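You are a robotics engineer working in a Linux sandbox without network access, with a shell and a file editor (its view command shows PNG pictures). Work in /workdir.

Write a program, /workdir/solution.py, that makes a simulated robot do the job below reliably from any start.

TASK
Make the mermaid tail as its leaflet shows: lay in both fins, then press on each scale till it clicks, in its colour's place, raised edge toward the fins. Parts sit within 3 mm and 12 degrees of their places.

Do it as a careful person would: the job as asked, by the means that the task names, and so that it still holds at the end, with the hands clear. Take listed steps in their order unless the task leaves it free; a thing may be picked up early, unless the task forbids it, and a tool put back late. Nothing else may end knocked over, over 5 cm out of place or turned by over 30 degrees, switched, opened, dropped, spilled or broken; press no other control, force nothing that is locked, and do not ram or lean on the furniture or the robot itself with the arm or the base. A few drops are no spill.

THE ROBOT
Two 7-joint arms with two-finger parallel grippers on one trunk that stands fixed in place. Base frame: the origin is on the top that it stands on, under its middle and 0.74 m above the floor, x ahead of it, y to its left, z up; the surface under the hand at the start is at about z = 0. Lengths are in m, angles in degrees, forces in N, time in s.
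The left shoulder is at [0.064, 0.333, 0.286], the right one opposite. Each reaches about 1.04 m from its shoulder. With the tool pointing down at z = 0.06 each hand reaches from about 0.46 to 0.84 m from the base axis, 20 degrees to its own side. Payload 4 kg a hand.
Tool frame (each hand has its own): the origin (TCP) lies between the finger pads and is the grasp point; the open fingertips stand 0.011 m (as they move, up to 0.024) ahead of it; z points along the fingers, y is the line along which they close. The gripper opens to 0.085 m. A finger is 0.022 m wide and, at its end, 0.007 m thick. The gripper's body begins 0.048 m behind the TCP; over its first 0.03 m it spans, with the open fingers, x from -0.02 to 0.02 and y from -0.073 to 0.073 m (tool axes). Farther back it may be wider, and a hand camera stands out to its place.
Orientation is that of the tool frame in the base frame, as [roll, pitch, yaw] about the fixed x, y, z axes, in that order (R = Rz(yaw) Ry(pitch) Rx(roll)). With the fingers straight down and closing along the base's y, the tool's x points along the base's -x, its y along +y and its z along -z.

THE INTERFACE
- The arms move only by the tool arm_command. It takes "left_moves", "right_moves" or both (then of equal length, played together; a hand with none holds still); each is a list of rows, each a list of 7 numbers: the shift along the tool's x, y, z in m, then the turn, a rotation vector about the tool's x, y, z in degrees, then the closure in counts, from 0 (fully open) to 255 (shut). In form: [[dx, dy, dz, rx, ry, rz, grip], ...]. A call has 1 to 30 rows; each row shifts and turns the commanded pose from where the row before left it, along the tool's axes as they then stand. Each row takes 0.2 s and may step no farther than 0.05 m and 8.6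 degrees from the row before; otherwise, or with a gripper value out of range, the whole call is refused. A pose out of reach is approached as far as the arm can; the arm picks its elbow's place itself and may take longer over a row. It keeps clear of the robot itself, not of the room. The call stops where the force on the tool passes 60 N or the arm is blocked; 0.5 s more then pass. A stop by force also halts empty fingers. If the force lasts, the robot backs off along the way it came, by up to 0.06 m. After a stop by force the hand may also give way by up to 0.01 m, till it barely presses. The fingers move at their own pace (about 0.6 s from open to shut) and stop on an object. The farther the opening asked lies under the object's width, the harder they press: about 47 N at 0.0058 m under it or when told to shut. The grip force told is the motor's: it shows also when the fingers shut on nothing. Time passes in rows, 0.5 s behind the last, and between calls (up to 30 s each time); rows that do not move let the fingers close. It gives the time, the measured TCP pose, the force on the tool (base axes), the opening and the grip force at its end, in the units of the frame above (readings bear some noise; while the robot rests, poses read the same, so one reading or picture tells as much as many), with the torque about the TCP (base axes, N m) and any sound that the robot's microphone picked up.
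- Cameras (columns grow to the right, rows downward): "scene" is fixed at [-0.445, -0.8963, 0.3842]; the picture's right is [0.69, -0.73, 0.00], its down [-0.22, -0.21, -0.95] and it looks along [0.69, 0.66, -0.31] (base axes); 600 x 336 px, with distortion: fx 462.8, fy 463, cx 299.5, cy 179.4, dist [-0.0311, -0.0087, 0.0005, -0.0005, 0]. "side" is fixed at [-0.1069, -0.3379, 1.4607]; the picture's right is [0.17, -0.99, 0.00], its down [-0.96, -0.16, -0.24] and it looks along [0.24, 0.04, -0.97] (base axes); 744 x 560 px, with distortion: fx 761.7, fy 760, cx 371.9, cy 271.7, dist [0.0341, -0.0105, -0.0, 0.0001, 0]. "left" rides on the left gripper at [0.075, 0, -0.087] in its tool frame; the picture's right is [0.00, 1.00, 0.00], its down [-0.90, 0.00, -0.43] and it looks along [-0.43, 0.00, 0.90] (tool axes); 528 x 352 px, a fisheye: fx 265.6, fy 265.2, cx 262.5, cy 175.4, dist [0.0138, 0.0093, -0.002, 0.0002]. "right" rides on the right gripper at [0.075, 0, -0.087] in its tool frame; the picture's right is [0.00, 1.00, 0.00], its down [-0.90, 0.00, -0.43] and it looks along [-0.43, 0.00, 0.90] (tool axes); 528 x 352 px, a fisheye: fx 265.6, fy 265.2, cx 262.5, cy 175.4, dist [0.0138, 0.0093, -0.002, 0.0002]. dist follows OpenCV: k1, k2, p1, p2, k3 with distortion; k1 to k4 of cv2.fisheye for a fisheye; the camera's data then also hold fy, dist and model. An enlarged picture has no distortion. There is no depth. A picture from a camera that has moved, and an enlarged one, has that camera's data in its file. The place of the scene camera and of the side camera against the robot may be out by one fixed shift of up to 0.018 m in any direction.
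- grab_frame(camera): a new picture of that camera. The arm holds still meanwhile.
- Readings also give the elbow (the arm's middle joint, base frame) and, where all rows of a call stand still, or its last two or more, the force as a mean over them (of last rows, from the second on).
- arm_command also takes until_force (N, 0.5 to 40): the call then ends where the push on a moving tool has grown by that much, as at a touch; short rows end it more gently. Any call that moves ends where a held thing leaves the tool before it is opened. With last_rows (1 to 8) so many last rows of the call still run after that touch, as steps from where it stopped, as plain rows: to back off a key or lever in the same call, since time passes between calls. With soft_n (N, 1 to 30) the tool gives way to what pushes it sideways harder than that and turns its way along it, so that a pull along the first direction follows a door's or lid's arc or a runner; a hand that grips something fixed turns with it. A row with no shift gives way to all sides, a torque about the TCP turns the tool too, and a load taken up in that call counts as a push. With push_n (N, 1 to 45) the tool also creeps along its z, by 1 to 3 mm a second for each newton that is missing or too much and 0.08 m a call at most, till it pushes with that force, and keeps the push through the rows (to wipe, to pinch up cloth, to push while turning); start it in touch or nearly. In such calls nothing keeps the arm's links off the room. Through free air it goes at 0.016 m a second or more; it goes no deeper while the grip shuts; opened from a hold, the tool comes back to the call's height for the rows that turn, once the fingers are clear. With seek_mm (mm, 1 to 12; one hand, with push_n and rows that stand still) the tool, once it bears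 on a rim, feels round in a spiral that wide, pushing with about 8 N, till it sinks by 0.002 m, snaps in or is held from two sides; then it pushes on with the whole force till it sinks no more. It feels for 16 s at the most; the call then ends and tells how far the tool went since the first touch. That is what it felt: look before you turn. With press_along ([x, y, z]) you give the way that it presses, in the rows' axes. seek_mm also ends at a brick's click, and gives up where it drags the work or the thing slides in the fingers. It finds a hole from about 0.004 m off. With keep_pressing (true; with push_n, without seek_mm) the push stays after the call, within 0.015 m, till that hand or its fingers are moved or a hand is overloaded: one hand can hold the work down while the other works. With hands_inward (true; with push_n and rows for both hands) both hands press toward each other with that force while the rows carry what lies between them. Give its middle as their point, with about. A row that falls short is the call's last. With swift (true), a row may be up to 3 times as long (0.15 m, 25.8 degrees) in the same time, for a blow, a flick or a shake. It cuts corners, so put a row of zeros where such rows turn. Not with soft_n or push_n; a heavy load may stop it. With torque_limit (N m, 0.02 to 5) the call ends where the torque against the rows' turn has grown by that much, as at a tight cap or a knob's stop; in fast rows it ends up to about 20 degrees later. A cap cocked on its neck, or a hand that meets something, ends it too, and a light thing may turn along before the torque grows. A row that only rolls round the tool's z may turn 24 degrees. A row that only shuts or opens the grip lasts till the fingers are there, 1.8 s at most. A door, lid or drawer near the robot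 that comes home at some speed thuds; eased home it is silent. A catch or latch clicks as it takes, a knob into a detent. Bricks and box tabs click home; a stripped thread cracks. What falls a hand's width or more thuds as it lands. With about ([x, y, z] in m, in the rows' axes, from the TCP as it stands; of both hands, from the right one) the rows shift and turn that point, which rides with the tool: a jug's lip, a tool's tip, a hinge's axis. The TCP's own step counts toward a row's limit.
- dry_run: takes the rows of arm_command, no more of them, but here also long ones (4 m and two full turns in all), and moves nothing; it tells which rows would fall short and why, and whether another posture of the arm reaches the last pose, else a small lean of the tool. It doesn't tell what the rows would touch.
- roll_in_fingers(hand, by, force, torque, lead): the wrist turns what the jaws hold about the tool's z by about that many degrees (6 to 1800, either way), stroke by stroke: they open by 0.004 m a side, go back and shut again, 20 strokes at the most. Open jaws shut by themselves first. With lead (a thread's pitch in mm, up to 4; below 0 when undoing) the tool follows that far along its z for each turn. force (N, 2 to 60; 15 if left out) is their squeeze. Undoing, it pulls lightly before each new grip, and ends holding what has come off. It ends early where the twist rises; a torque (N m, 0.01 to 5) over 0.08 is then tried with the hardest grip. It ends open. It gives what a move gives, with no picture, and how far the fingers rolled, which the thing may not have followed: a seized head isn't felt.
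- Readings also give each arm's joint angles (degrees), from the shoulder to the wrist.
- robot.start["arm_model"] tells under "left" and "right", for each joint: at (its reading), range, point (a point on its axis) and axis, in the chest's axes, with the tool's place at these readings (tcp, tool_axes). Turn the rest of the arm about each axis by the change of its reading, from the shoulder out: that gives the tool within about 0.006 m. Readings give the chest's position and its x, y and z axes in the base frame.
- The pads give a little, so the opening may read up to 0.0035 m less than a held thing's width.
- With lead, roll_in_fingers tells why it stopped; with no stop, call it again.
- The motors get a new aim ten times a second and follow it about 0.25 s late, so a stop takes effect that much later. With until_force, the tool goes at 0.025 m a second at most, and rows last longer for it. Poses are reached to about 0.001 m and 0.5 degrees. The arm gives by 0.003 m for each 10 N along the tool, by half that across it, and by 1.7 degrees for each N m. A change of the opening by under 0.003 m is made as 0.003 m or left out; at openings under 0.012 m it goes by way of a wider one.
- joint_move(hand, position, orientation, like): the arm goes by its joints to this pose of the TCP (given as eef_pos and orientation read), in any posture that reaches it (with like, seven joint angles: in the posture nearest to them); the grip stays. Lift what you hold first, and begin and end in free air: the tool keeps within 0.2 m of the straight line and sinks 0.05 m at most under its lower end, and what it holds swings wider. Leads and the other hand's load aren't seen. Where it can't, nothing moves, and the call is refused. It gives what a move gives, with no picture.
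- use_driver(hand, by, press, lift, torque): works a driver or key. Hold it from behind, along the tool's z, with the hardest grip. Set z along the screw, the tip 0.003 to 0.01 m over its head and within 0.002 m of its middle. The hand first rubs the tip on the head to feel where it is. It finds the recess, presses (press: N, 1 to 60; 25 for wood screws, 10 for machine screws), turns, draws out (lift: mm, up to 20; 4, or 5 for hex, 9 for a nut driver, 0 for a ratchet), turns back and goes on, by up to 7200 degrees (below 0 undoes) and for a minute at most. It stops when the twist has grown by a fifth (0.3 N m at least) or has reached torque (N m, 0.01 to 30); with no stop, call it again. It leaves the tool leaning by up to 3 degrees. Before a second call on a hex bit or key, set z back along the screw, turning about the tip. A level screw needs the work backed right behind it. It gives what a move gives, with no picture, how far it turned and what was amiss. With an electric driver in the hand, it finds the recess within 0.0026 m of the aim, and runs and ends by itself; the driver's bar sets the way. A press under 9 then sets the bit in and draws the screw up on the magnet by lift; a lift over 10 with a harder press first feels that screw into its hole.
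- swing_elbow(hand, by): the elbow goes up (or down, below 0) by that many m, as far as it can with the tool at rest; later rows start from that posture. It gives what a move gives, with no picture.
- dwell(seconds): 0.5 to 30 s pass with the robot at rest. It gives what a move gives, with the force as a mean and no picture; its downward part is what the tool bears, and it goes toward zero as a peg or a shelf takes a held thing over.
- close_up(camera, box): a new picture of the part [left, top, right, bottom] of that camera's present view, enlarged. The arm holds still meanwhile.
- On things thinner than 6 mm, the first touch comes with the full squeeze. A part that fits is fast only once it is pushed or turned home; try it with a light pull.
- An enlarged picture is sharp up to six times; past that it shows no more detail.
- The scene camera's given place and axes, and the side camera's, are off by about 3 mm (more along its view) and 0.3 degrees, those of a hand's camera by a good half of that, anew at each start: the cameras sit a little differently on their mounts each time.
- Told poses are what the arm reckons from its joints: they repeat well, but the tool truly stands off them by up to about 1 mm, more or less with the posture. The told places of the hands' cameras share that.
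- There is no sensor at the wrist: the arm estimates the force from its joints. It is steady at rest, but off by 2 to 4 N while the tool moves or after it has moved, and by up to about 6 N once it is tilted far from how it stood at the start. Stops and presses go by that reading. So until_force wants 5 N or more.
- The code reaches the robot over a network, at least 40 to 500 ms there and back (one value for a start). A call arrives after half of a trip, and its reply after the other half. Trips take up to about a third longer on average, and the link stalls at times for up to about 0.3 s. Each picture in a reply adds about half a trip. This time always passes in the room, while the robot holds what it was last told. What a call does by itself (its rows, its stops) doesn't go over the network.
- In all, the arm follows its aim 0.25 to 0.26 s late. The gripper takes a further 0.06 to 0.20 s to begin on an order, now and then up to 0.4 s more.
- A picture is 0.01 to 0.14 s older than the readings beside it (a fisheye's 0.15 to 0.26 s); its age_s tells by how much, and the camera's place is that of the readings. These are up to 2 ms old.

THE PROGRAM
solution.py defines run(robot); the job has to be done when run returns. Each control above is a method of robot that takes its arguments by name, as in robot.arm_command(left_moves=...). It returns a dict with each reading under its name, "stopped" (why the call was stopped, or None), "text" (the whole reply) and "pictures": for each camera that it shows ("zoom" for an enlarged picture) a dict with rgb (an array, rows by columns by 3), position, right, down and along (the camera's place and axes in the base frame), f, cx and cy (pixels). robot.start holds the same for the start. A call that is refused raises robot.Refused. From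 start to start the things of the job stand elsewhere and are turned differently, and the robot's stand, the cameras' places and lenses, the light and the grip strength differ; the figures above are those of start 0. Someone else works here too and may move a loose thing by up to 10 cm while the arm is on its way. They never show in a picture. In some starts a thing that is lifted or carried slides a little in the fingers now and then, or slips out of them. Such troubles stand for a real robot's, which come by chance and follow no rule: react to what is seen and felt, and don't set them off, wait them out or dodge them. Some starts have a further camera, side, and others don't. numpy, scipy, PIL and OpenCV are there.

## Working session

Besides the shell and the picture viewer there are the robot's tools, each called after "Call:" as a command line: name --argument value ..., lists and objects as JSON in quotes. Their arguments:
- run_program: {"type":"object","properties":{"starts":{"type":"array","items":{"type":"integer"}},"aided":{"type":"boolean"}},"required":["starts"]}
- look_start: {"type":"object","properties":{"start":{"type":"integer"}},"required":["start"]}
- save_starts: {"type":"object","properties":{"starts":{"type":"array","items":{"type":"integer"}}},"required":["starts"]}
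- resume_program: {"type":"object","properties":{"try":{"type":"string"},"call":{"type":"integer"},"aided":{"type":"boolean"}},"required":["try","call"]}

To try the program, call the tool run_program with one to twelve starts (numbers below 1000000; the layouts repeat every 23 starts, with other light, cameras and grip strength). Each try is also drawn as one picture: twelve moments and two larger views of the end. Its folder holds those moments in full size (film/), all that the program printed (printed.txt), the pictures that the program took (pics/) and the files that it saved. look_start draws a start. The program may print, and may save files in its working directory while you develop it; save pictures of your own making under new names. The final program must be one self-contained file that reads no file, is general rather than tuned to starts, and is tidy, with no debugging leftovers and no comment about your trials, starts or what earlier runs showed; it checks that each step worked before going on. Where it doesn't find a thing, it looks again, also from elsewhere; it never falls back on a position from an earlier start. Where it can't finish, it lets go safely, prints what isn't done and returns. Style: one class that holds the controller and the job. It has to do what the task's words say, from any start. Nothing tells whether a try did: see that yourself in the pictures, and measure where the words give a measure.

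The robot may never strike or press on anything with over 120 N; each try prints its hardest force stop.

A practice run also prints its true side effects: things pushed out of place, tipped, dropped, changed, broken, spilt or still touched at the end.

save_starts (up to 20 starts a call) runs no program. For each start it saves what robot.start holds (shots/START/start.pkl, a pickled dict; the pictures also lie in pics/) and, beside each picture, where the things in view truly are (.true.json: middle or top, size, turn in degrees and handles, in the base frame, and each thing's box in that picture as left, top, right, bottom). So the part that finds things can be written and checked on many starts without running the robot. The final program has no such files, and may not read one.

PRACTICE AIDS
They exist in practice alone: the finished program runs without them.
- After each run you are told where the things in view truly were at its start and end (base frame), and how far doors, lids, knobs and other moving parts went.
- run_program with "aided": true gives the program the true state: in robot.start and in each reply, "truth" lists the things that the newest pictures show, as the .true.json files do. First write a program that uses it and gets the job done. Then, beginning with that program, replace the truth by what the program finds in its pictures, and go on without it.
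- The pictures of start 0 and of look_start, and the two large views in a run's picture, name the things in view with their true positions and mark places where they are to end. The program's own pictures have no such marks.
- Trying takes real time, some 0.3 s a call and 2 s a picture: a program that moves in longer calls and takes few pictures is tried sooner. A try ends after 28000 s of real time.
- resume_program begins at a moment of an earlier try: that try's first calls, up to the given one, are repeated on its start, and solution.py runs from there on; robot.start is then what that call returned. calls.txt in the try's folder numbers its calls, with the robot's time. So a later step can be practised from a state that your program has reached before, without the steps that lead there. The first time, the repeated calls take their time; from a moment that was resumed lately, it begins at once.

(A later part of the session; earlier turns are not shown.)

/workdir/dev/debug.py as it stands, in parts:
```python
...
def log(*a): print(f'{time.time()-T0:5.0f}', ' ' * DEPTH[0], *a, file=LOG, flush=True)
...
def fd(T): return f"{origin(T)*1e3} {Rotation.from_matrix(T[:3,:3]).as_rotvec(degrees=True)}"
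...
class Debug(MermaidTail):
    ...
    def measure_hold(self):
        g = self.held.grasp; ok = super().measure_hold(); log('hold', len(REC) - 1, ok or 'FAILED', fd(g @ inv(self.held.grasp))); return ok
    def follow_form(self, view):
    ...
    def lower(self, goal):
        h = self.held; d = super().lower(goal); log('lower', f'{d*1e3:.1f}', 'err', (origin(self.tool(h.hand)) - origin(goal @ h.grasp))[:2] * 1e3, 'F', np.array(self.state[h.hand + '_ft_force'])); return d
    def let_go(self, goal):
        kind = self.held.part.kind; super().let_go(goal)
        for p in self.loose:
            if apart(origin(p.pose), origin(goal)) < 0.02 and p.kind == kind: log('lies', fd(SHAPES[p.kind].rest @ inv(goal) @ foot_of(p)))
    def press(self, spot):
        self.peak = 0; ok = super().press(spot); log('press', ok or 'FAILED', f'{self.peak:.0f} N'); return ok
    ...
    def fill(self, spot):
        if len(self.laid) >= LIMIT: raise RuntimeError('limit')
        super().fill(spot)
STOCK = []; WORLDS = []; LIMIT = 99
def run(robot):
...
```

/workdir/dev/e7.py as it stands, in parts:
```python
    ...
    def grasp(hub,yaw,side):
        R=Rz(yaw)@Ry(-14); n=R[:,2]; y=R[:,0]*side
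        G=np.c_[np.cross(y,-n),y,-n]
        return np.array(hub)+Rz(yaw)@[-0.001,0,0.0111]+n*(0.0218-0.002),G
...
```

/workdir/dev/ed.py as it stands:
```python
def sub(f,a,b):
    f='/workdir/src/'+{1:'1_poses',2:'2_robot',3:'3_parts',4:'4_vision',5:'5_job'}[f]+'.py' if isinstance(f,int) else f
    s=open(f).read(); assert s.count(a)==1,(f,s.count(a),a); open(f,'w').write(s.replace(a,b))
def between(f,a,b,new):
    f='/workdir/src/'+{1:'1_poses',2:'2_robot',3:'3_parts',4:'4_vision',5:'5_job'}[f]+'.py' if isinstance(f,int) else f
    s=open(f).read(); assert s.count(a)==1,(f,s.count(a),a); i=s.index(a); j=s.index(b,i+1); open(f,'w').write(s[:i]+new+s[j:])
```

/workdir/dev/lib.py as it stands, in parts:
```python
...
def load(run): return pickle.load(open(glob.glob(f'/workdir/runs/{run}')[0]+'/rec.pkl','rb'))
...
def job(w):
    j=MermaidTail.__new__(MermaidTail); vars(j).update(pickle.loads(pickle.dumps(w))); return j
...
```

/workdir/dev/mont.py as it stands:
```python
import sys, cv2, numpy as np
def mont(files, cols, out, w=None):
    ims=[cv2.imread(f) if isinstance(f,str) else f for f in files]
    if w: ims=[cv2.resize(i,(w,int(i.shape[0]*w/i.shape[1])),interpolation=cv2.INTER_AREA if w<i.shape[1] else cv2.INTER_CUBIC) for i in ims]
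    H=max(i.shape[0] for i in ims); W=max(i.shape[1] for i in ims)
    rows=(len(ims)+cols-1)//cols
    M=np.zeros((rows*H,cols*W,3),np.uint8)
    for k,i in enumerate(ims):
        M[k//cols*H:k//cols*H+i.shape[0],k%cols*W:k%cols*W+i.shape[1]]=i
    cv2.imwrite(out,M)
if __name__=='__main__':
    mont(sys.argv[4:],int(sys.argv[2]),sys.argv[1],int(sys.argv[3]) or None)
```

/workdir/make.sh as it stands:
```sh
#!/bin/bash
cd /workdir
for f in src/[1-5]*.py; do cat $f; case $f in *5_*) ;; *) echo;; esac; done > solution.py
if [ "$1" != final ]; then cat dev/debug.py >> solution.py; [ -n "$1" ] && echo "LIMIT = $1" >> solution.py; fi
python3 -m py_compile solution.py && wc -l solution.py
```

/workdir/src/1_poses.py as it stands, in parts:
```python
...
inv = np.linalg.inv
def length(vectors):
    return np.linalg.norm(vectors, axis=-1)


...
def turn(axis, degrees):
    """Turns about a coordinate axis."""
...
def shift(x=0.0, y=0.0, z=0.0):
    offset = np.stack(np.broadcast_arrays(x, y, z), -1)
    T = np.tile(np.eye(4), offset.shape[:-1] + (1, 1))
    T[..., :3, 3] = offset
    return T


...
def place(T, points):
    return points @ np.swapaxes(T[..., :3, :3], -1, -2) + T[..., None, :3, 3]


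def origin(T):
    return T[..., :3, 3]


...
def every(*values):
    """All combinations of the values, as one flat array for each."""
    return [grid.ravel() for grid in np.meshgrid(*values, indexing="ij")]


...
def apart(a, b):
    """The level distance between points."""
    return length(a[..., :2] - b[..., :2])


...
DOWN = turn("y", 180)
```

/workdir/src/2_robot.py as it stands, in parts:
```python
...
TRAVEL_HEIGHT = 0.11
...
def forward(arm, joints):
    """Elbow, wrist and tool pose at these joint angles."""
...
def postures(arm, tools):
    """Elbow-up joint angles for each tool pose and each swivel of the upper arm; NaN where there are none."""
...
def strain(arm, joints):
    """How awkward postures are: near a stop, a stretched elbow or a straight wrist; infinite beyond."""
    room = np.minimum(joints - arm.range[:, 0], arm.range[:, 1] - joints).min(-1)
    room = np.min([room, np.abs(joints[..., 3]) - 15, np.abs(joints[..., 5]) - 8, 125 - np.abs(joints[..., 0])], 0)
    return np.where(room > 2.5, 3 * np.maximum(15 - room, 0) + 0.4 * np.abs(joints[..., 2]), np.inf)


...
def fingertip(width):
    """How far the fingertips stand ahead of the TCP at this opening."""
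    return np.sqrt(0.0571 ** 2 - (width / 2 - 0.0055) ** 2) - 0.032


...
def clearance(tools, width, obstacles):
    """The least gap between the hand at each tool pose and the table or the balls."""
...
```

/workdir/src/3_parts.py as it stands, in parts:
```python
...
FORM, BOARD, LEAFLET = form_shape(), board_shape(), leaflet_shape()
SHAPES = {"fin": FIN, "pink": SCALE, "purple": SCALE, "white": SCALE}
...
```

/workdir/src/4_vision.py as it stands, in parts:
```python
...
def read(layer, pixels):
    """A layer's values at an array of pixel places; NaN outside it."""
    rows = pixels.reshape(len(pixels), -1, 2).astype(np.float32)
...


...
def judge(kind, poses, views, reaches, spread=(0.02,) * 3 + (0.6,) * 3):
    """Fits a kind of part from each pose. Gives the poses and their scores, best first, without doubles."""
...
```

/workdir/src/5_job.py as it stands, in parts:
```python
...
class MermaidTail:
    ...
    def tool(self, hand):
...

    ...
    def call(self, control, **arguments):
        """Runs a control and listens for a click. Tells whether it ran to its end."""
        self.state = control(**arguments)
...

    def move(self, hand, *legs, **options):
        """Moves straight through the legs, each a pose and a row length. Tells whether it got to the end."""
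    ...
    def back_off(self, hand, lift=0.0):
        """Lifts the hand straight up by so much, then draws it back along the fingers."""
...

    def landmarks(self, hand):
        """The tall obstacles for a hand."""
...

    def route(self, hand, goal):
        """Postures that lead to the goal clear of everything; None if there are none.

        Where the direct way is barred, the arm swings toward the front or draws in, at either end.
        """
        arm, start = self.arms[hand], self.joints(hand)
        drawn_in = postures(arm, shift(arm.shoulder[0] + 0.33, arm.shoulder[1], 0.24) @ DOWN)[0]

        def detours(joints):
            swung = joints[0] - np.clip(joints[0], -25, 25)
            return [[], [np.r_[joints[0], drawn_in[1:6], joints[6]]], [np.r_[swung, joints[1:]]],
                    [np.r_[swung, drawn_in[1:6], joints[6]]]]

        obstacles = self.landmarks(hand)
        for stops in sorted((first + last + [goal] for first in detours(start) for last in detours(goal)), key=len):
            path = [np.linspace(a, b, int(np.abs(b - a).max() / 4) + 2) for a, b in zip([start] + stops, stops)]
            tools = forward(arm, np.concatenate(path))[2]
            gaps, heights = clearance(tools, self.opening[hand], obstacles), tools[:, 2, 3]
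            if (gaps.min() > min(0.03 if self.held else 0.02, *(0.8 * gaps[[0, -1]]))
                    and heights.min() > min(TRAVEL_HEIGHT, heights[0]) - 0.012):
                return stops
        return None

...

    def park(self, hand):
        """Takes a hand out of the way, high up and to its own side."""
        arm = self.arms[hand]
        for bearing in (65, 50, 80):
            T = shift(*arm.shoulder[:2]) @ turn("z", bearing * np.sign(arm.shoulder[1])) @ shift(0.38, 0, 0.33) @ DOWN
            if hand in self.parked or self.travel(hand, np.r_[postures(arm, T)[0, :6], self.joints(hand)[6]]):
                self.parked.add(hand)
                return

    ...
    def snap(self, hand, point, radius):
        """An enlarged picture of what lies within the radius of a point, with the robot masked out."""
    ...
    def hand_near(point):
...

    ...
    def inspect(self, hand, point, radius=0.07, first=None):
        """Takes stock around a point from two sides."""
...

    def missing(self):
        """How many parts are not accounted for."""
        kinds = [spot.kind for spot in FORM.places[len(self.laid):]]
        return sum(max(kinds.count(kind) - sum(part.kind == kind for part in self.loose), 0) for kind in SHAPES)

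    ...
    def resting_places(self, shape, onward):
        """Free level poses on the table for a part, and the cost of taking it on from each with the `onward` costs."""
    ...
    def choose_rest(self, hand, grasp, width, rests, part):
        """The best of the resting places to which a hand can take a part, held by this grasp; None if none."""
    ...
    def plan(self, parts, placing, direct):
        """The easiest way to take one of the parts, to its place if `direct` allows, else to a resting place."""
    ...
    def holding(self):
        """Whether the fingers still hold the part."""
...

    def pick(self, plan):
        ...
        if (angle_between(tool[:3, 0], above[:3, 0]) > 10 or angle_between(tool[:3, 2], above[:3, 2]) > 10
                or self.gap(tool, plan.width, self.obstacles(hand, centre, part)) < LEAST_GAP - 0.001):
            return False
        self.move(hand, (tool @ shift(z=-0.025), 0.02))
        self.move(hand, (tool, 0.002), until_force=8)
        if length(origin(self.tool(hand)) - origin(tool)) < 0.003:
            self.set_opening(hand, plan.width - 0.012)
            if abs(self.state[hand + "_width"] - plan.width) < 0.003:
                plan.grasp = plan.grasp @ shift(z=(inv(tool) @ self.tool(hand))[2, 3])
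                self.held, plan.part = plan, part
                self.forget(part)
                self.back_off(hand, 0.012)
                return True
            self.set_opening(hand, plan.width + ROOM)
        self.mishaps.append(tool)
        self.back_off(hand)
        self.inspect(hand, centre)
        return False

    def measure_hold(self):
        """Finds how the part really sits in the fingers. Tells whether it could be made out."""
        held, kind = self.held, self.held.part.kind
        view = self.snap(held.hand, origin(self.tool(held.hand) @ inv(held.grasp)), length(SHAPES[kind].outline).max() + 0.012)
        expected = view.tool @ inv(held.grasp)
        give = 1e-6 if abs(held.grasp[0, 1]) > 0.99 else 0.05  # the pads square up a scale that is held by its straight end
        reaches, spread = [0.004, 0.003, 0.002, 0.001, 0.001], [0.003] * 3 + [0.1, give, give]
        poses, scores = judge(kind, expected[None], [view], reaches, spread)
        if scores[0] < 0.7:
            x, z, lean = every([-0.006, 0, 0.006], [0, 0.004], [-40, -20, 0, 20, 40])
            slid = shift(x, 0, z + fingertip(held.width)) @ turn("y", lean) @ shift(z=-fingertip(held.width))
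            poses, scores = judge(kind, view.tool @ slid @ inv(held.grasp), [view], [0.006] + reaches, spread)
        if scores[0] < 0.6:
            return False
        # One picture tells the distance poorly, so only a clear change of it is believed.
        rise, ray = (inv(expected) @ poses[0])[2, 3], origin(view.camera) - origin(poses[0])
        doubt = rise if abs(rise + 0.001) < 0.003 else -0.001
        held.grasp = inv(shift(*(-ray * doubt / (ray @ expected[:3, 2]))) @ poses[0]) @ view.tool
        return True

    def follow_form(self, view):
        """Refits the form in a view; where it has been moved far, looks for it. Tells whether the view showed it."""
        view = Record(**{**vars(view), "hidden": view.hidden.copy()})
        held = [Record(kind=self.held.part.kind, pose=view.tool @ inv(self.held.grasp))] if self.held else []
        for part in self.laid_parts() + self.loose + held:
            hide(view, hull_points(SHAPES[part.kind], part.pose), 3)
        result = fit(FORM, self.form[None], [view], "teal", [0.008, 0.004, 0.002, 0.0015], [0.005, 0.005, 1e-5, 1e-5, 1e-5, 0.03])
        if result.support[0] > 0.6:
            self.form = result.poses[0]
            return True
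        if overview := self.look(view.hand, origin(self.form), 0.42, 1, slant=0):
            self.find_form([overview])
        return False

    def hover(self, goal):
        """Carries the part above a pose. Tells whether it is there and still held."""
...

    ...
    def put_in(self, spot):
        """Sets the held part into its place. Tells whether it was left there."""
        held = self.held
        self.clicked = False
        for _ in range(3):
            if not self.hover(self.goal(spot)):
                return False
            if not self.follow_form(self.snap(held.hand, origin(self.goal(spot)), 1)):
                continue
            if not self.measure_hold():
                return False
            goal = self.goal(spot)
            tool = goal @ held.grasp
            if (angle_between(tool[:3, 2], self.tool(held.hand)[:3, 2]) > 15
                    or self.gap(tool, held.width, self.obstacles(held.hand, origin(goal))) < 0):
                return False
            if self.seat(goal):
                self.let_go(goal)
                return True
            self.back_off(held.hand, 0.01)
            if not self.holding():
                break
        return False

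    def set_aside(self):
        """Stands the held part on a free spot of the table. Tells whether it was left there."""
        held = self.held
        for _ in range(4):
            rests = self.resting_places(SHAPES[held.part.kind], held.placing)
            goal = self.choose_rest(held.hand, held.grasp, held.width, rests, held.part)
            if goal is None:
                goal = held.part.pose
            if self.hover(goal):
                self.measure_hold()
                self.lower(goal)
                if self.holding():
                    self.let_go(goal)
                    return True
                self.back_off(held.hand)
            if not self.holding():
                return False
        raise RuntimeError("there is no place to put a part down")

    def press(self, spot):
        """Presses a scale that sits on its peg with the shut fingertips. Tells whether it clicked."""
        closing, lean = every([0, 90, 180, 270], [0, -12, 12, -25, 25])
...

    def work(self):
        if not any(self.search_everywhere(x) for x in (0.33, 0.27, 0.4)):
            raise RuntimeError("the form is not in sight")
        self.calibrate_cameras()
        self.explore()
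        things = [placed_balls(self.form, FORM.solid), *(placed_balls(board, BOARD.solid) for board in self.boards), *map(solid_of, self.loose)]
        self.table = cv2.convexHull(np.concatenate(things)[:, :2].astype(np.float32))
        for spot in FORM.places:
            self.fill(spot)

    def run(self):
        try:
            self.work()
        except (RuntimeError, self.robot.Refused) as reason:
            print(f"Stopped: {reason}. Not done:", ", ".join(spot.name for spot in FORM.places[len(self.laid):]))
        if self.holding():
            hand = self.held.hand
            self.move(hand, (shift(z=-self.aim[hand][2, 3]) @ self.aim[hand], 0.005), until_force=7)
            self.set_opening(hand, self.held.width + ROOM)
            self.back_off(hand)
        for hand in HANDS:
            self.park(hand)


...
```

View /workdir/dev/m.png

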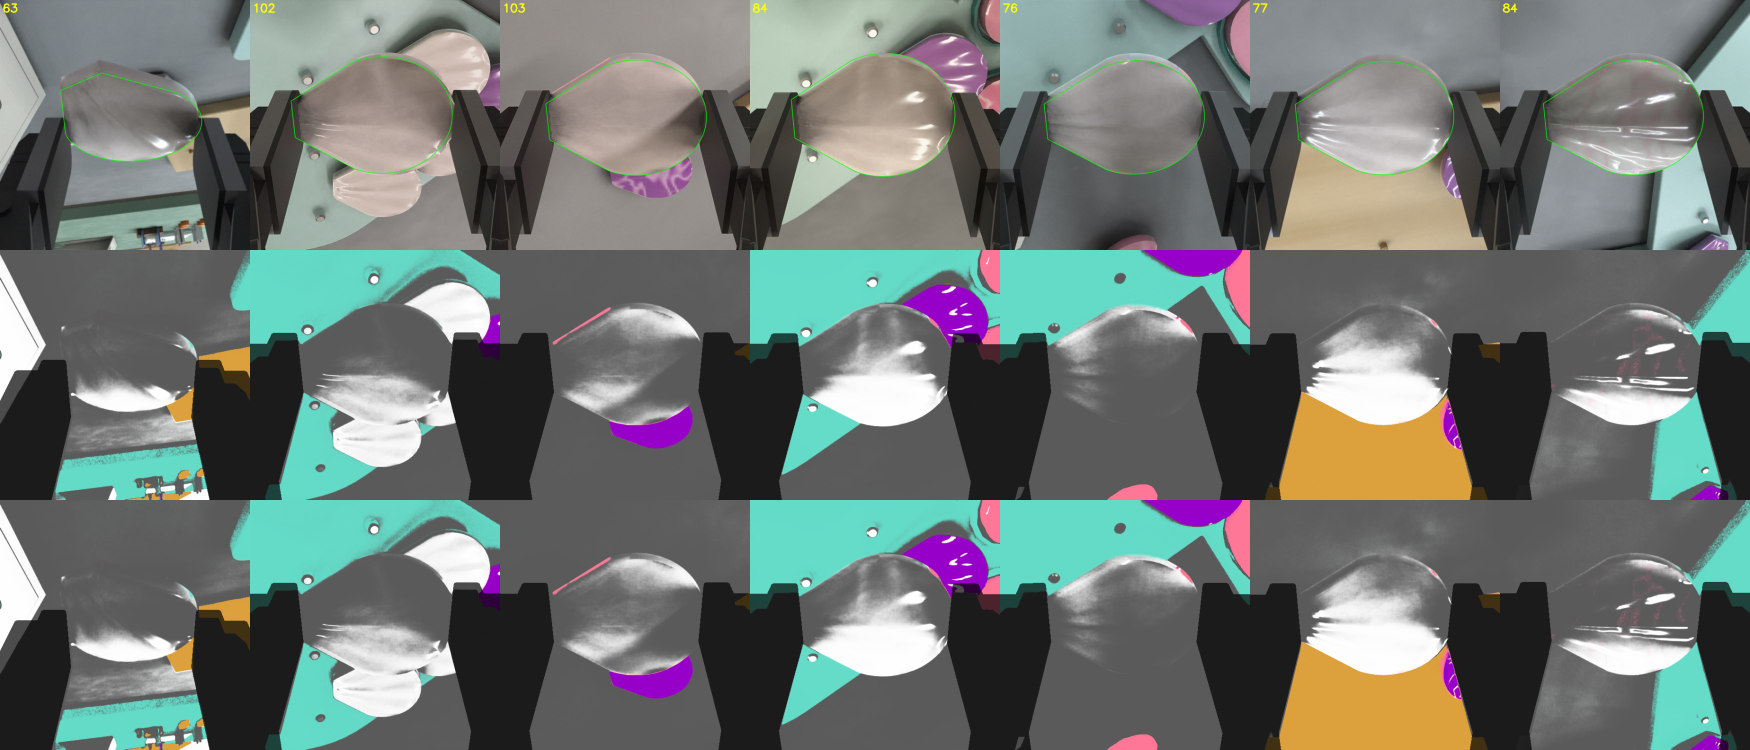

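```bash
cd /workdir && grep -v -E 'stock|heard|press True|form [0-9]+ True|pick True|REFUSED|TRAVEL' runs/018_start4/log.txt | cut -c7-170 | sed 's/ scale//; s/ of row /r/' | tail -n +4
```

```text
 == plan 0 call 161 fin 1 right fin[468.9 -20.0 0.0 y-98.0 t0.0]0.99 cost 64 direct True closing 90 lean 0 slant 0 0.3s
 hold 55 True [-0.1  0.4  0. ] [-1.2  0.  -0.1]
 lower 0.5 err [-0.3  0.7] F [-0.5 -0.9  5.6]
 lies [-0.4 -0.2 -0. ] [-0.  -0.   0.1]
 == plan 1 call 188 fin 2 right pink[482.4 166.8 3.0 y-68.1 t14.5]0.99 cost 432 direct False closing 90 lean 0 slant 5 0.4s
 hold 60 True [0.2 0.5 0. ] [0.7 0.2 0.9]
 lower 0.2 err [-0.6 -0.3] F [ 0.6 -1.7  2.4]
 lies [ 0.6 -0.5  0. ] [ 0.  -0.  -0.6]
 == plan 2 call 212 fin 2 right fin[477.1 210.9 0.0 y-124.1 t0.0]0.98 cost 65 direct True closing 90 lean 0 slant 0 0.2s
 hold 66 True [0.3 1.  0. ] [ 5.3 -0.5  0.1]
 lower 1.7 err [-0.4  0.1] F [-0.2 -0.1  6.9]
 lower 1.6 err [0.3 0.1] F [ 1.2 -0.9  1. ]
 lower 1.7 err [-0.2 -0.1] F [ 0.8 -1.8  2. ]
 lower 1.7 err [0.2 0.3] F [-0.6 -1.5  5.6]
 lower 1.6 err [ 0.7 -0.3] F [1.2 0.9 3.1]
 lower 1.7 err [ 0.  -0.2] F [-0.4 -0.8  1.8]
 lower 1.5 err [-0.1  0.6] F [-0.7 -0.3  1.5]
 lower 1.4 err [0.1 0.3] F [2.  0.3 1.3]
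 lower 1.7 err [ 0.3 -1.1] F [ 0.8 -1.5  2.8]
 lower 1.5 err [-0.1 -0.2] F [ 0.1 -0.6  6.6]
 lower 1.6 err [-0.5  0.3] F [0.  0.1 3.5]
 lower 1.5 err [0.4 0.2] F [-0.3  0.1  2.2]
 lower 1.5 err [ 0.2 -0.8] F [ 0.8 -0.7  2.4]
 lower 1.6 err [ 0.2 -0.7] F [1.2 0.3 2.1]
 lower 1.4 err [-0.1  1. ] F [ 0.6 -0.9  0.8]
 lower 1.3 err [0.  0.1] F [-0.4  0.   3.7]
 lies [-1.8 -0.3  0. ] [ 0.  -0.  -0.7]
 == plan 3 call 269 purple 1r1 right purple[435.3 80.3 0.0 y74.9 t0.0]0.99 cost 114 direct True closing 0 lean 0 slant 14 0.3s
 hold 72 True [0.9 0.1 0. ] [ 0.  0. -0.]
 lower 1.5 err [-0.2  0. ] F [-0.2 -1.1  6.2]
 lies [-0.4 -0.8  0. ] [ 0.  -0.  -1.1]
 == plan 4 call 303 white 1r2 right white[388.7 -126.1 12.0 y-43.4 t0.0]1.00 cost 69 direct True closing 0 lean 0 slant 14 0.2s
 hold 78 True [0.2 0.6 0. ] [-0.9  0.   0. ]
 lower 1.1 err [0.3 0.1] F [ 1.1 -0.8  5. ]
 lies [-0.  -0.4  0. ] [ 0.  -0.  -0.2]
 == plan 5 call 336 white 2r2 right white[374.8 350.8 12.0 y43.0 t0.0]0.99 cost 121 direct True closing 0 lean 0 slant 14 0.2s
 hold 84 True [ 0.6  0.8 -0. ] [-2.7  0.   0. ]
 lower 2.0 err [0.2 0.4] F [ 0.2 -0.5  2.2]
 lies [-0.8 -0.7  0. ] [ 0.  -0.   0.8]
 == plan 6 call 370 white 1r3 right white[394.3 -362.2 0.0 y-179.8 t0.0]0.97 cost 125 direct True closing 0 lean 0 slant 14 0.1s
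 hold 90 True [0.7 0.8 0. ] [ 2.9  0.  -0. ]
 lower 2.0 err [0.7 0.3] F [ 1.8 -1.4  6.7]
 lies [-0.7  0.5  0. ] [ 0.  -0.  -0.3]
 == plan 7 call 404 pink 2r3 right pink[359.2 39.7 0.0 y-120.6 t0.0]1.00 cost 120 direct True closing 0 lean 0 slant 14 0.2s
 hold 96 True [0.7 0.4 0. ] [-0.1  0.   0. ]
 lower 1.3 err [-0.3  0.3] F [-0.8 -1.9  4.5]
 lies [-1.   0.2  0. ] [-0.  -0.   0.1]
 == plan 8 call 438 white 3r3 left white[463.8 412.7 0.0 y-160.9 t0.0]0.96 cost 177 direct True closing 0 lean 0 slant 14 0.2s
 hold 102 FAILED [0. 0. 0.] [0. 0. 0.]
 hold 103 FAILED [0. 0. 0.] [0. 0. 0.]
 lower -0.1 err [-0.4 -0.2] F [0.1 0.1 4.1]
 lies [0.8 0.6 0. ] [ 0.  -0.  -0.4]
 == plan 9 call 469 white 3r3 right white[439.0 219.9 0.0 y149.6 t0.0]0.91 cost 159 direct True closing 180 lean 0 slant 14 0.3s
 hold 109 True [-0.5  0.4  0. ] [-1.1 -0.   0. ]
 lower 1.1 err [-0.2  0.6] F [-1.4 -0.9  4.5]
 lies [-0.3 -0.5  0. ] [-0.  -0.   0.2]
 == plan 10 call 505 purple 1r4 right purple[283.1 -149.5 12.0 y-135.9 t0.0]0.94 cost 141 direct True closing 0 lean 0 slant 14 0.1s
 hold 115 True [0.9 0.9 0. ] [0.8 0.  0. ]
 lower 1.4 err [0.1 0.5] F [ 1.1 -1.9  1.8]
 lies [-0.8  0.2  0. ] [-0.  -0.   0.4]
 == plan 11 call 541 pink 2r4 right pink[500.0 -151.6 0.0 y-10.2 t0.0]0.93 cost 137 direct True closing 0 lean 0 slant 14 0.2s
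 hold 121 True [ 0.6 -0.4  0. ] [0.9 0.  0. ]
 lower 1.4 err [0.1 0.5] F [-0.6 -1.9  5.9]
 lies [-0.6 -0.2  0. ] [-0.  -0.   0.3]
 == plan 12 call 577 pink 3r4 left pink[224.2 537.5 3.0 y36.8 t18.4]0.98 cost 196 direct True closing 0 lean 26 slant 33 0.3s
 hold 127 True [0.3 0.2 0. ] [-0.7  0.   0. ]
 lower 1.4 err [ 0.5 -0. ] F [2.3 1.4 6.2]
 lies [-0.2  0.2  0. ] [-0.  -0.   0.8]
 == plan 13 call 611 purple 4r4 left purple[475.9 312.0 0.0 y157.7 t0.0]0.98 cost 168 direct True closing 0 lean 0 slant 14 0.3s
 hold 133 True [ 0.1 -0.2 -0. ] [ 0.6 -0.   0. ]
 lower 1.0 err [-0.   0.3] F [-0.1 -0.7  1.7]
 lies [-0.   0.1  0. ] [-0.  -0.  -0.7]
 == plan 14 call 644 pink 1r5 left pink[150.6 -194.0 0.0 y25.2 t0.0]0.88 cost 253 direct True closing 0 lean 26 slant 29 0.2s
 hold 139 True [ 0.3 -1.3 -0. ] [0.1 0.  0. ]
 lower 1.0 err [-0.1 -0.1] F [-0.3 -0.3  2.2]
 lies [-0.3  0.5  0. ] [-0.  -0.   0.2]
 == plan 15 call 681 white 2r5 right white[175.1 -366.4 0.0 y116.7 t0.0]0.98 cost 493 direct False closing 90 lean 16 slant 30 0.4s
 hold 144 True [ 5.1 -6.2  4.2] [ 4.4 21.2 -0.5]
 lower 13.1 err [ 0.4 -0.1] F [ 0.5 -1.7  1.7]
 lies [3.6 1.5 5.2] [13.5 32.4  6.3]
 == plan 16 call 705 white 2r5 right white[356.9 -57.6 5.2 y131.3 t35.1]0.68 cost 206 direct True closing 0 lean 0 slant 23 0.2s
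 pick FAILED 0.0597
 == plan 17 call 712 white 2r5 right white[355.3 -57.2 3.0 y128.0 t38.6]0.99 cost 483 direct False closing 60 lean 0 slant 26 0.5s
 hold 151 True [0.4 0.3 0. ] [0.8 0.3 0.6]
 lower -0.8 err [0.2 0.2] F [-0.3 -1.   3.1]
 lies [-0.5  0.3  0. ] [ 0.  -0.   0.6]
 == plan 18 call 738 white 2r5 right white[360.0 -59.4 0.0 y-59.4 t0.0]0.99 cost 122 direct True closing 0 lean 0 slant 14 0.2s
 hold 157 True [0.1 1.2 0. ] [-1.9 -0.  -0. ]
 lower 1.7 err [0.8 0.5] F [ 0.1 -2.8  5.9]
 lies [-0.1 -0.3  0. ] [-0.  -0.  -0.4]
 == plan 19 call 775 pink 3r5 left pink[379.4 489.9 12.0 y60.6 t0.0]1.00 cost 251 direct True closing 180 lean 8 slant 16 0.2s
 hold 163 True [ 0.  -0.3  0. ] [-0.1 -0.   0. ]
 lower 1.1 err [-0.4 -0.2] F [-0.2 -0.3  6.4]
 lies [ 0.3 -0.4  0. ] [-0.  -0.   0.1]
 == plan 20 call 810 purple 1r6 left purple[186.9 375.7 0.2 y-47.8 t9.1]0.99 cost 292 direct True closing 0 lean 36 slant 30 0.1s
 hold 169 True [-0.4  0.8 -0. ] [ 0.1 -0.   0. ]
 lower 1.1 err [-0.4 -0.1] F [-0.7  2.   1.4]
 lies [ 0.3 -0.5  0. ] [-0. -0.  1.]
 == plan 21 call 843 pink 2r6 left pink[291.9 -376.5 0.0 y-92.2 t0.0]0.83 cost 481 direct False closing 90 lean 0 slant 14 0.4s
 hold 174 True [0.5 0.1 0. ] [ 0.2 -0.2  0. ]
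 lower 0.4 err [ 0.3 -0.4] F [-1.2 -0.9  2.1]
 lies [-0.2  0.3  0. ] [ 0. -0. -0.]
 == plan 22 call 869 pink 2r6 right pink[360.3 -399.8 0.0 y-90.0 t0.0]1.00 cost 151 direct True closing 0 lean 0 slant 14 0.2s
 hold 180 True [0.7 0.2 0. ] [ 0.3  0.  -0. ]
 lower 1.5 err [ 0.1 -0.2] F [-0.5 -1.9  5.2]
 lies [-0.5  0.6  0. ] [-0.  -0.   0.4]
 == plan 23 call 907 pink 3r6 left pink[143.8 461.6 0.0 y41.2 t0.0]0.98 cost 527 direct False closing -90 lean 36 slant 22 0.4s
 hold 185 True [ 1.5 -0.2 -0. ] [-0.4  0.3 -0.4]
 lower 0.6 err [-0.2 -0.3] F [-0.9 -0.2  2.7]
 lies [-1.2 -0.   0. ] [-0.  -0.   0.5]
 == plan 24 call 931 pink 3r6 right pink[440.0 218.8 0.0 y90.5 t0.0]1.00 cost 145 direct True closing 0 lean 0 slant 14 0.2s
 hold 191 True [0.7 0.4 0. ] [ 1. -0. -0.]
 lower 1.5 err [-0.2 -0.1] F [-2.3 -2.   1.9]
 lies [-0.2 -0.5  0. ] [-0. -0.  0.]
 == plan 25 call 968 purple 4r6 right purple[431.0 -232.5 2.1 y-21.4 t18.7]0.91 cost 490 direct False closing 75 lean 8 slant 11 0.6s
 hold 196 True [0.3 0.5 0. ] [0.6 0.4 0.5]
 lower 0.2 err [-0.3 -0.2] F [-1.4 -0.2  3.5]
 lies [ 0.6 -0.8  0. ] [ 0.  -0.   0.1]
 == plan 26 call 992 purple 4r6 right purple[479.6 -240.9 0.0 y-59.9 t0.0]1.00 cost 121 direct True closing 0 lean 0 slant 14 0.2s
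 hold 202 True [0.7 0.6 0. ] [0.5 0.  0. ]
 lower 1.6 err [ 0.2 -0.5] F [-1.2 -2.5  5.5]
 lies [ 0.2 -0.   0. ] [-0.  -0.  -0.7]
```

```bash
cd /workdir && grep -v -E 'heard: snap|press True|form [0-9]+ True|pick True|REFUSED' runs/018_start1/log.txt | cut -c7-200 | sed 's/ scale//; s/ of row /r/' | grep -E -B7 -A9 'None|left the tool|TRAVEL' | head -70
```

```text
 stock 3 [22, 23] [100. 164.  16.] 0.3s pink[98.9 159.3 0.0 y107.2 t0.0]0.97 missing 14
 stock 4 [24, 25] [96.  8. 16.] 0.4s pink[92.2 6.4 0.0 y4.4 t0.0]0.99 missing 13
 stock 5 [26, 27] [ 304. -652.   16.] 0.4s white[295.7 -724.5 0.0 y32.6 t0.0]0.99 purple[306.0 -650.0 12.0 y20.6 t0.0]0.93 missing 11
 stock 6 [28, 29] [ 428. -576.   16.] 0.3s pink[426.5 -573.7 0.0 y26.9 t0.0]0.99 missing 10
 stock 7 [30, 31] [ 440. -400.   16.] 0.6s white[434.2 -397.8 5.0 y60.7 t38.3]0.88 fin[412.6 -347.7 3.0 y-95.5 t5.6]0.85 missing 8
 stock 8 [32, 33] [ 356. -476.   16.] 0.2s purple[358.7 -476.9 12.0 y118.8 t0.0]0.94 missing 7
 stock 9 [34, 35] [ 424. -140.   16.] 0.7s white[413.3 -98.3 5.0 y-4.1 t39.0]0.98 fin[420.2 -152.4 0.0 y-103.5 t0.0]0.95 missing 5
 TRAVEL FAILED right [  49.6   23.6   -0.9  118.6  -10.1   64.8 -131. ] [ 113.6   25.8  -35.   131.3   29.2   64.3 -139.1]
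 stock 10 [36, 37] [ 100. -176.   16.] 0.3s pink[100.3 -172.4 0.0 y-114.1 t0.0]0.99 missing 4
 stock 11 [38, 39] [ 100. -596.   16.] 0.6s pink[103.2 -594.7 0.0 y154.0 t0.0]0.96 pink[181.8 -584.6 12.0 y81.3 t0.0]0.92 missing 2
 stock 12 [40, 41] [ 412. -688.   16.] 0.2s white[413.5 -683.3 0.0 y-87.5 t0.0]0.98 missing 1
 stock 13 [42, 43] [ 428. -280.   16.] 0.6s purple[419.9 -290.4 1.2 y-23.0 t6.5]0.96 fin[412.2 -347.2 0.0 y-95.5 t0.0]0.95 missing 0
 == plan 0 call 140 fin 1 right white[413.3 -98.3 5.0 y-4.1 t39.0]0.98 cost 510 direct False closing 105 lean 26 slant 13 0.9s
 stock 14 [45, 44] [419.2 -94.5  13.6] 0.6s white[413.6 -98.2 4.3 y-4.6 t39.6]0.99 fin[420.7 -152.3 0.0 y-103.3 t0.0]0.99 missing 0
 hold 46 FAILED [-0.  0.  0.] [-0.  0. -0.]
 lower 0.1 err [-0.1  0.8] F [ 1.6 -1.7  8.2]
 stock 15 [47, 48] [400.  -40.   11.1] 0.3s white[399.7 -40.9 0.0 y90.9 t0.0]0.97 missing 0
--
 hold 160 True [0.5 0.1 0. ] [0. 0. 0.]
 lower 1.7 err [ 0.7 -0.1] F [-0.8  0.7  1.7]
 stock 53 [161, 162] [ 207.4 -159.4   25.1] 0.5s pink[208.0 -159.0 14.0 y-90.2 t0.0]0.98 missing 0
 lies [-0.4  0.5  0. ] [-0.  -0.  -0.1]
 == plan 20 call 750 white 2r5 right white[413.5 -683.3 0.0 y-87.5 t0.0]0.98 cost 123 direct True closing 0 lean 0 slant 14 0.3s
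 stock 54 [164, 163] [ 413.5 -683.3   11.1] 0.2s white[413.0 -683.5 0.0 y-87.9 t0.0]0.97 missing 0
 hold 166 True [0.2 0.4 0. ] [1. 0. 0.]
 # 769 1560.5 ['stopped in row 4 (right hand): the held thing left the tool']
 lower 20.3 err [-0.2  0.1] F [-1.5  0.1  0.2]
 SEARCH NEAR [ 255.  -142.   110.2]
 stock 55 [169, 170] [ 264. -156.   16.] 0.6s white[266.5 -162.4 14.0 y-75.6 t0.0]0.94 missing 0
 == plan 21 call 783 white 2r5 right white[266.5 -162.4 14.0 y-75.6 t0.0]0.94 cost 167 direct True closing 0 lean 0 slant 14 0.4s
 stock 56 [172, 171] [ 266.5 -162.4   25.1] 0.6s white[266.9 -162.8 14.0 y-74.7 t0.0]0.96 missing 0
 hold 174 True [ 0.5 -0.3 -0. ] [-0.7  0.   0. ]
 lower 1.7 err [ 0.4 -0.3] F [-0.2  0.4  1.6]
 stock 57 [175, 176] [ 254.9 -159.6   25.1] 0.5s white[254.9 -159.3 14.0 y-89.9 t0.0]0.96 missing 0
 lies [-0.3  0.   0. ] [-0.  -0.   0.4]
--
 lies [ 1.1 -0.9 -0. ] [-0.  -0.   0.1]
 == plan 28 call 991 pink 3r6 right pink[420.5 -41.4 0.0 y-29.9 t0.0]1.00 cost 120 direct True closing 0 lean 0 slant 14 0.4s
 stock 70 [210, 209] [420.5 -41.4  11.1] 0.4s pink[420.3 -41.4 0.0 y-30.1 t0.0]1.00 missing 0
 hold 212 True [ 0.4 -0.3  0. ] [1.8 0.  0. ]
 lower 2.0 err [ 0.2 -0.6] F [-2.1  0.1  1. ]
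 stock 71 [213, 214] [ 278.7 -125.2   25.1] 0.7s pink[278.1 -125.1 14.0 y-89.8 t0.0]0.96 missing 0
 lies [-0.  -0.5  0. ] [-0.  -0.   0.5]
 == plan 29 call 1025 purple 4r6 None 4.0s
 fixtures [215, 216, 217, 218, 219, 220, 221, 222] [254.7 -255.0 0.0 y-90.2 t0.0] leaflet [485.0 -259.9 0.0 y1.0 t0.0] ['[254.1 -574.4 0.0 y-0.1 t0.0]', '[276.5 100.0 0.0 y12.8 t0.0]']
 stock 72 [223, 224] [ 24. 428.  16.] 0.1s missing 1
 stock 73 [225, 226] [ 420. -228.   16.] 0.2s purple[423.5 -237.2 5.0 y85.8 t38.3]1.00 missing 0
 == plan 30 call 1065 purple 4r6 right purple[423.5 -237.2 5.0 y85.8 t38.3]1.00 cost 467 direct False closing 120 lean 0 slant 26 0.7s
 stock 74 [228, 227] [ 420.7 -230.9   13.7] 0.2s purple[423.8 -237.1 4.6 y85.5 t38.4]1.00 missing 0
 hold 229 True [-0.9  0.  -0. ] [-1.5  0.3  0.3]
 lower 0.7 err [ 0.2 -0.1] F [-1.8 -0.4  6.9]
 stock 75 [230, 231] [ 400.  -280.    11.1] 0.3s purple[400.0 -280.8 0.0 y-120.5 t0.0]0.98 missing 0
 lies [0.7 0.4 0. ] [-0.  -0.  -0.5]
```

```bash
cd /workdir/dev && python3 - <<'EOF'
from ed import *
sub(2,'''    """How awkward postures are: near a stop, a stretched elbow or a straight wrist; infinite beyond."""
    room = np.minimum(joints - arm.range[:, 0], arm.range[:, 1] - joints).min(-1)
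    room = np.min([room, np.abs(joints[..., 3]) - 15, np.abs(joints[..., 5]) - 8, 125 - np.abs(joints[..., 0])], 0)
''','''    """How awkward postures are: near a stop, a stretched elbow, a straight wrist or the pole; infinite beyond."""
    outward = joints[..., 0] * arm.signs[0] * np.sign(arm.shoulder[1])
    room = np.minimum(joints - arm.range[:, 0], arm.range[:, 1] - joints).min(-1)
    room = np.min([room, np.abs(joints[..., 3]) - 15, np.abs(joints[..., 5]) - 8, 125 - outward, 103 + outward], 0)
''')
between(5,'    def route(self, hand, goal):','    def park(self','''    def route(self, hand, goal, refused):
        """Postures that lead to the goal clear of everything and by none of the refused legs; None if there are none.

        Where the direct way is barred, the arm swings toward the front or draws in, at either end.
        """
        arm, start = self.arms[hand], self.joints(hand)
        drawn_in = postures(arm, shift(arm.shoulder[0] + 0.33, arm.shoulder[1], 0.24) @ DOWN)[0]

        def detours(joints):
            swung = joints[0] - np.clip(joints[0], -25, 25)
            return [[], [np.r_[joints[0], drawn_in[1:6], joints[6]]], [np.r_[swung, joints[1:]]],
                    [np.r_[swung, drawn_in[1:6], joints[6]]]]

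        obstacles = self.landmarks(hand)
        for stops in sorted((first + last + [goal] for first in detours(start) for last in detours(goal)), key=len):
            legs = np.array(list(zip([start] + stops, stops)))
            if any((np.abs(legs - leg).max((1, 2)) < 8).any() for leg in refused):
                continue
            tools = forward(arm, np.concatenate([np.linspace(a, b, int(np.abs(b - a).max() / 4) + 2) for a, b in legs]))[2]
            gaps, heights = clearance(tools, self.opening[hand], obstacles), tools[:, 2, 3]
            if (gaps.min() > min(0.03 if self.held else 0.02, *(0.8 * gaps[[0, -1]]))
                    and heights.min() > min(TRAVEL_HEIGHT, heights[0]) - 0.012):
                return stops
        return None

    def travel(self, hand, goal):
        """Goes by the joints to a posture, by other routes where the robot refuses. Tells whether it got there."""
        self.parked.discard(hand)
        refused = []
        while len(refused) < 4 and (stops := self.route(hand, goal, refused)):
            for joints in stops:
                T = forward(self.arms[hand], joints)[2]
                orientation = Rotation.from_matrix(T[:3, :3]).as_euler("xyz", degrees=True)
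                try:
                    arrived = self.call(self.robot.joint_move, hand=hand, position=origin(T).tolist(),
                                        orientation=orientation.tolist(), like=joints.tolist())
                except self.robot.Refused:
                    refused.append(np.array([self.joints(hand), joints]))
                    break
                self.aim[hand] = T if arrived else self.tool(hand)
                if not arrived or joints is goal:
                    return arrived
        if self.aim[hand][2, 3] < 0.18:  # the next way is more easily found from higher up
            self.move(hand, (shift(z=0.04) @ self.aim[hand], 0.02))
        return False

''')
between(5,'    def measure_hold(self):','    def follow_form(self','''    def measure_hold(self):
        """Corrects the grasp to how the part really sits in the fingers, if that can be made out."""
        held, kind = self.held, self.held.part.kind
        expected = self.tool(held.hand) @ inv(held.grasp)
        view = self.snap(held.hand, origin(expected), length(SHAPES[kind].outline).max() + 0.012)
        if kind == "white":  # in the hand's shadow, white looks like the table
            view.likely["white"] += 0.7 * view.likely["table"]
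        # A part turns about the closing line; the pads square up a fin's sides and a scale's straight end.
        closing = np.abs(held.grasp[:3, 1])
        turns = [1e-6, 0.1, 0.03] if kind == "fin" else [0.1, 1e-6, 1e-6] if closing[0] > 0.99 else [0.05, 0.1, 0.05]
        reaches, spread = [0.004, 0.003, 0.002, 0.001, 0.001], [0.003] * 3 + turns
        poses, scores = judge(kind, expected[None], [view], reaches, spread)
        if scores[0] < 0.75:
            x, z, lean = every([-0.006, 0, 0.006], [0, 0.004], [0, -20, 20, -40, 40])
            slid = shift(x, 0, z + fingertip(held.width)) @ turn("y", lean) @ shift(z=-fingertip(held.width))
            poses, scores = judge(kind, view.tool @ slid @ inv(held.grasp), [view], [0.006] + reaches, spread)
        if scores[0] > 0.65:
            # One picture tells the distance poorly, so only a clear drop is believed.
            rise, ray = (inv(expected) @ poses[0])[2, 3], origin(view.camera) - origin(poses[0])
            doubt = rise if rise > -0.004 else -0.001
            held.grasp = inv(shift(*(-ray * doubt / (ray @ expected[:3, 2]))) @ poses[0]) @ view.tool

''')
sub(5,'''            if not self.measure_hold():
                return False
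''','''            self.measure_hold()
''')
sub(5,'''self.obstacles(held.hand, origin(goal))) < 0):''','''self.obstacles(held.hand, origin(goal))) < -0.001):''')
EOF
python3 - <<'EOF'
exec(open('/workdir/dev/lib.py').read())
import collections
rows=collections.defaultdict(list)
for r in ['018_start1','018_start4','018_start6','018_start20','018_start0','018_start18','017_start5','017_start1','017_start18']:
    d=load(r); j=job(d['end'])
    for i,v in enumerate(d['views']):
        if v.get('held') and v['radius']<0.09:
            v=view(d,i); j.held=v.held; g=v.held.grasp; j.snap=lambda *a:v; j.tool=lambda h:v.tool
            j.measure_hold(); D=g@inv(j.held.grasp); e=np.r_[origin(D)*1e3,Rotation.from_matrix(D[:3,:3]).as_rotvec(degrees=True)]
            rows[v.held.part.kind,abs(g[0,1])>0.99].append(e)
            if j.held.grasp is g or np.abs(e[:3]).max()>1.6 or np.abs(e[3:]).max()>3: print(r,i,v.held.part.kind,'FAILED'*(j.held.grasp is g),e)
for k,e in rows.items(): print(k,len(e),np.median(e,0),np.std(e,0))
EOF
```

```text
018_start18 49 fin  [ 0.25  0.21  0.   -0.    4.68 -0.11]
('white', np.False_) 6 [-0.67  0.18 -0.    0.48  0.24  0.49] [0.64 0.29 0.   1.18 0.4  0.25]
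('fin', np.False_) 11 [ 0.09  0.21  0.   -0.   -0.21 -0.13] [0.33 0.32 0.   0.   1.5  0.29]
('purple', np.True_) 28 [ 0.15  0.09 -0.    0.11  0.    0.  ] [0.36 0.53 0.   0.49 0.   0.  ]
('white', np.True_) 74 [0.11 0.15 0.   0.51 0.   0.  ] [0.28 0.36 0.   0.61 0.   0.  ]
('pink', np.True_) 21 [ 0.36 -0.27  0.    0.07  0.    0.  ] [0.33 0.46 0.   0.63 0.   0.  ]
('pink', np.False_) 6 [ 0.32  0.24  0.    0.16  0.35 -0.07] [0.62 0.26 0.   0.32 0.68 0.5 ]
('purple', np.False_) 3 [ 0.19  0.48  0.   -0.82  0.36  0.27] [0.55 0.27 0.   0.81 0.42 0.29]
```

```bash
cd /workdir/dev && python3 - <<'EOF'
from ed import *
between(5,'    def set_aside(self):','    def press(self','''    def set_aside(self):
        """Stands the held part on a free spot of the table, or else back where it was. Tells whether it was left there."""
        held = self.held
        rests = self.resting_places(SHAPES[held.part.kind], held.placing)
        for attempt in range(5):
            goal = self.choose_rest(held.hand, held.grasp, held.width, rests, held.part)
            if goal is None or attempt == 4:
                goal, held.grasp = held.part.pose, held.first_grasp
            if self.hover(goal):
                self.measure_hold()
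                self.lower(goal)
                if self.holding():
                    self.let_go(goal)
                    return True
                self.back_off(held.hand)
            if not self.holding():
                return False
            rests.cost[apart(origin(rests.poses), origin(goal)) < 0.01] = np.inf
        raise RuntimeError("there is no place to put a part down")

''')
sub(5,'''                plan.grasp = plan.grasp @ shift(z=(inv(tool) @ self.tool(hand))[2, 3])
''','''                plan.grasp = plan.first_grasp = plan.grasp @ shift(z=(inv(tool) @ self.tool(hand))[2, 3])
''')
sub(5,'''    def missing(self):
        """How many parts are not accounted for."""
        kinds = [spot.kind for spot in FORM.places[len(self.laid):]]
''','''    def empty_places(self):
        return [spot for spot in FORM.places if not any(spot is done for done in self.laid)]

    def missing(self):
        """How many parts are not accounted for."""
        kinds = [spot.kind for spot in self.empty_places()]
''')
sub(5,'''    def work(self):''','''    def check_fins(self):
        """The fins only lie in their rings: looks at each again, and lays it anew if it has left its place."""
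        for spot in FORM.places[:2]:
            goal = self.goal(spot)
            self.laid = [done for done in self.laid if done is not spot]
            self.loose.append(Record(kind=spot.kind, pose=goal, score=0))
            self.inspect(self.hand_near(origin(goal)), origin(goal), 0.04)
            self.fill(spot)

    def work(self):''')
sub(5,'''        for spot in FORM.places:
            self.fill(spot)
''','''        for spots in (FORM.places[:2], FORM.places[2:]):
            for spot in spots:
                self.fill(spot)
            self.check_fins()
''')
sub(5,'''", ".join(spot.name for spot in FORM.places[len(self.laid):]))''','''", ".join(spot.name for spot in self.empty_places()))''')
sub('/workdir/dev/debug.py','''g = self.held.grasp; ok = super().measure_hold(); log('hold', len(REC) - 1, ok or 'FAILED', fd(g @ inv(self.held.grasp))); return ok''','''g = self.held.grasp; super().measure_hold(); log('hold', len(REC) - 1, self.held.grasp is not g or 'FAILED', fd(g @ inv(self.held.grasp)))''')
sub('/workdir/dev/debug.py','''STOCK = []; WORLDS = []''','''_print = print
def print(*a, **k): _print(*a, **k) if k else _print(' '.join(map(str, a))[:700 if a[0] == 'CRASH' else 110])
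STOCK = []; WORLDS = []''')
EOF
cd .. && ./make.sh
```

```text
1467 solution.py
```

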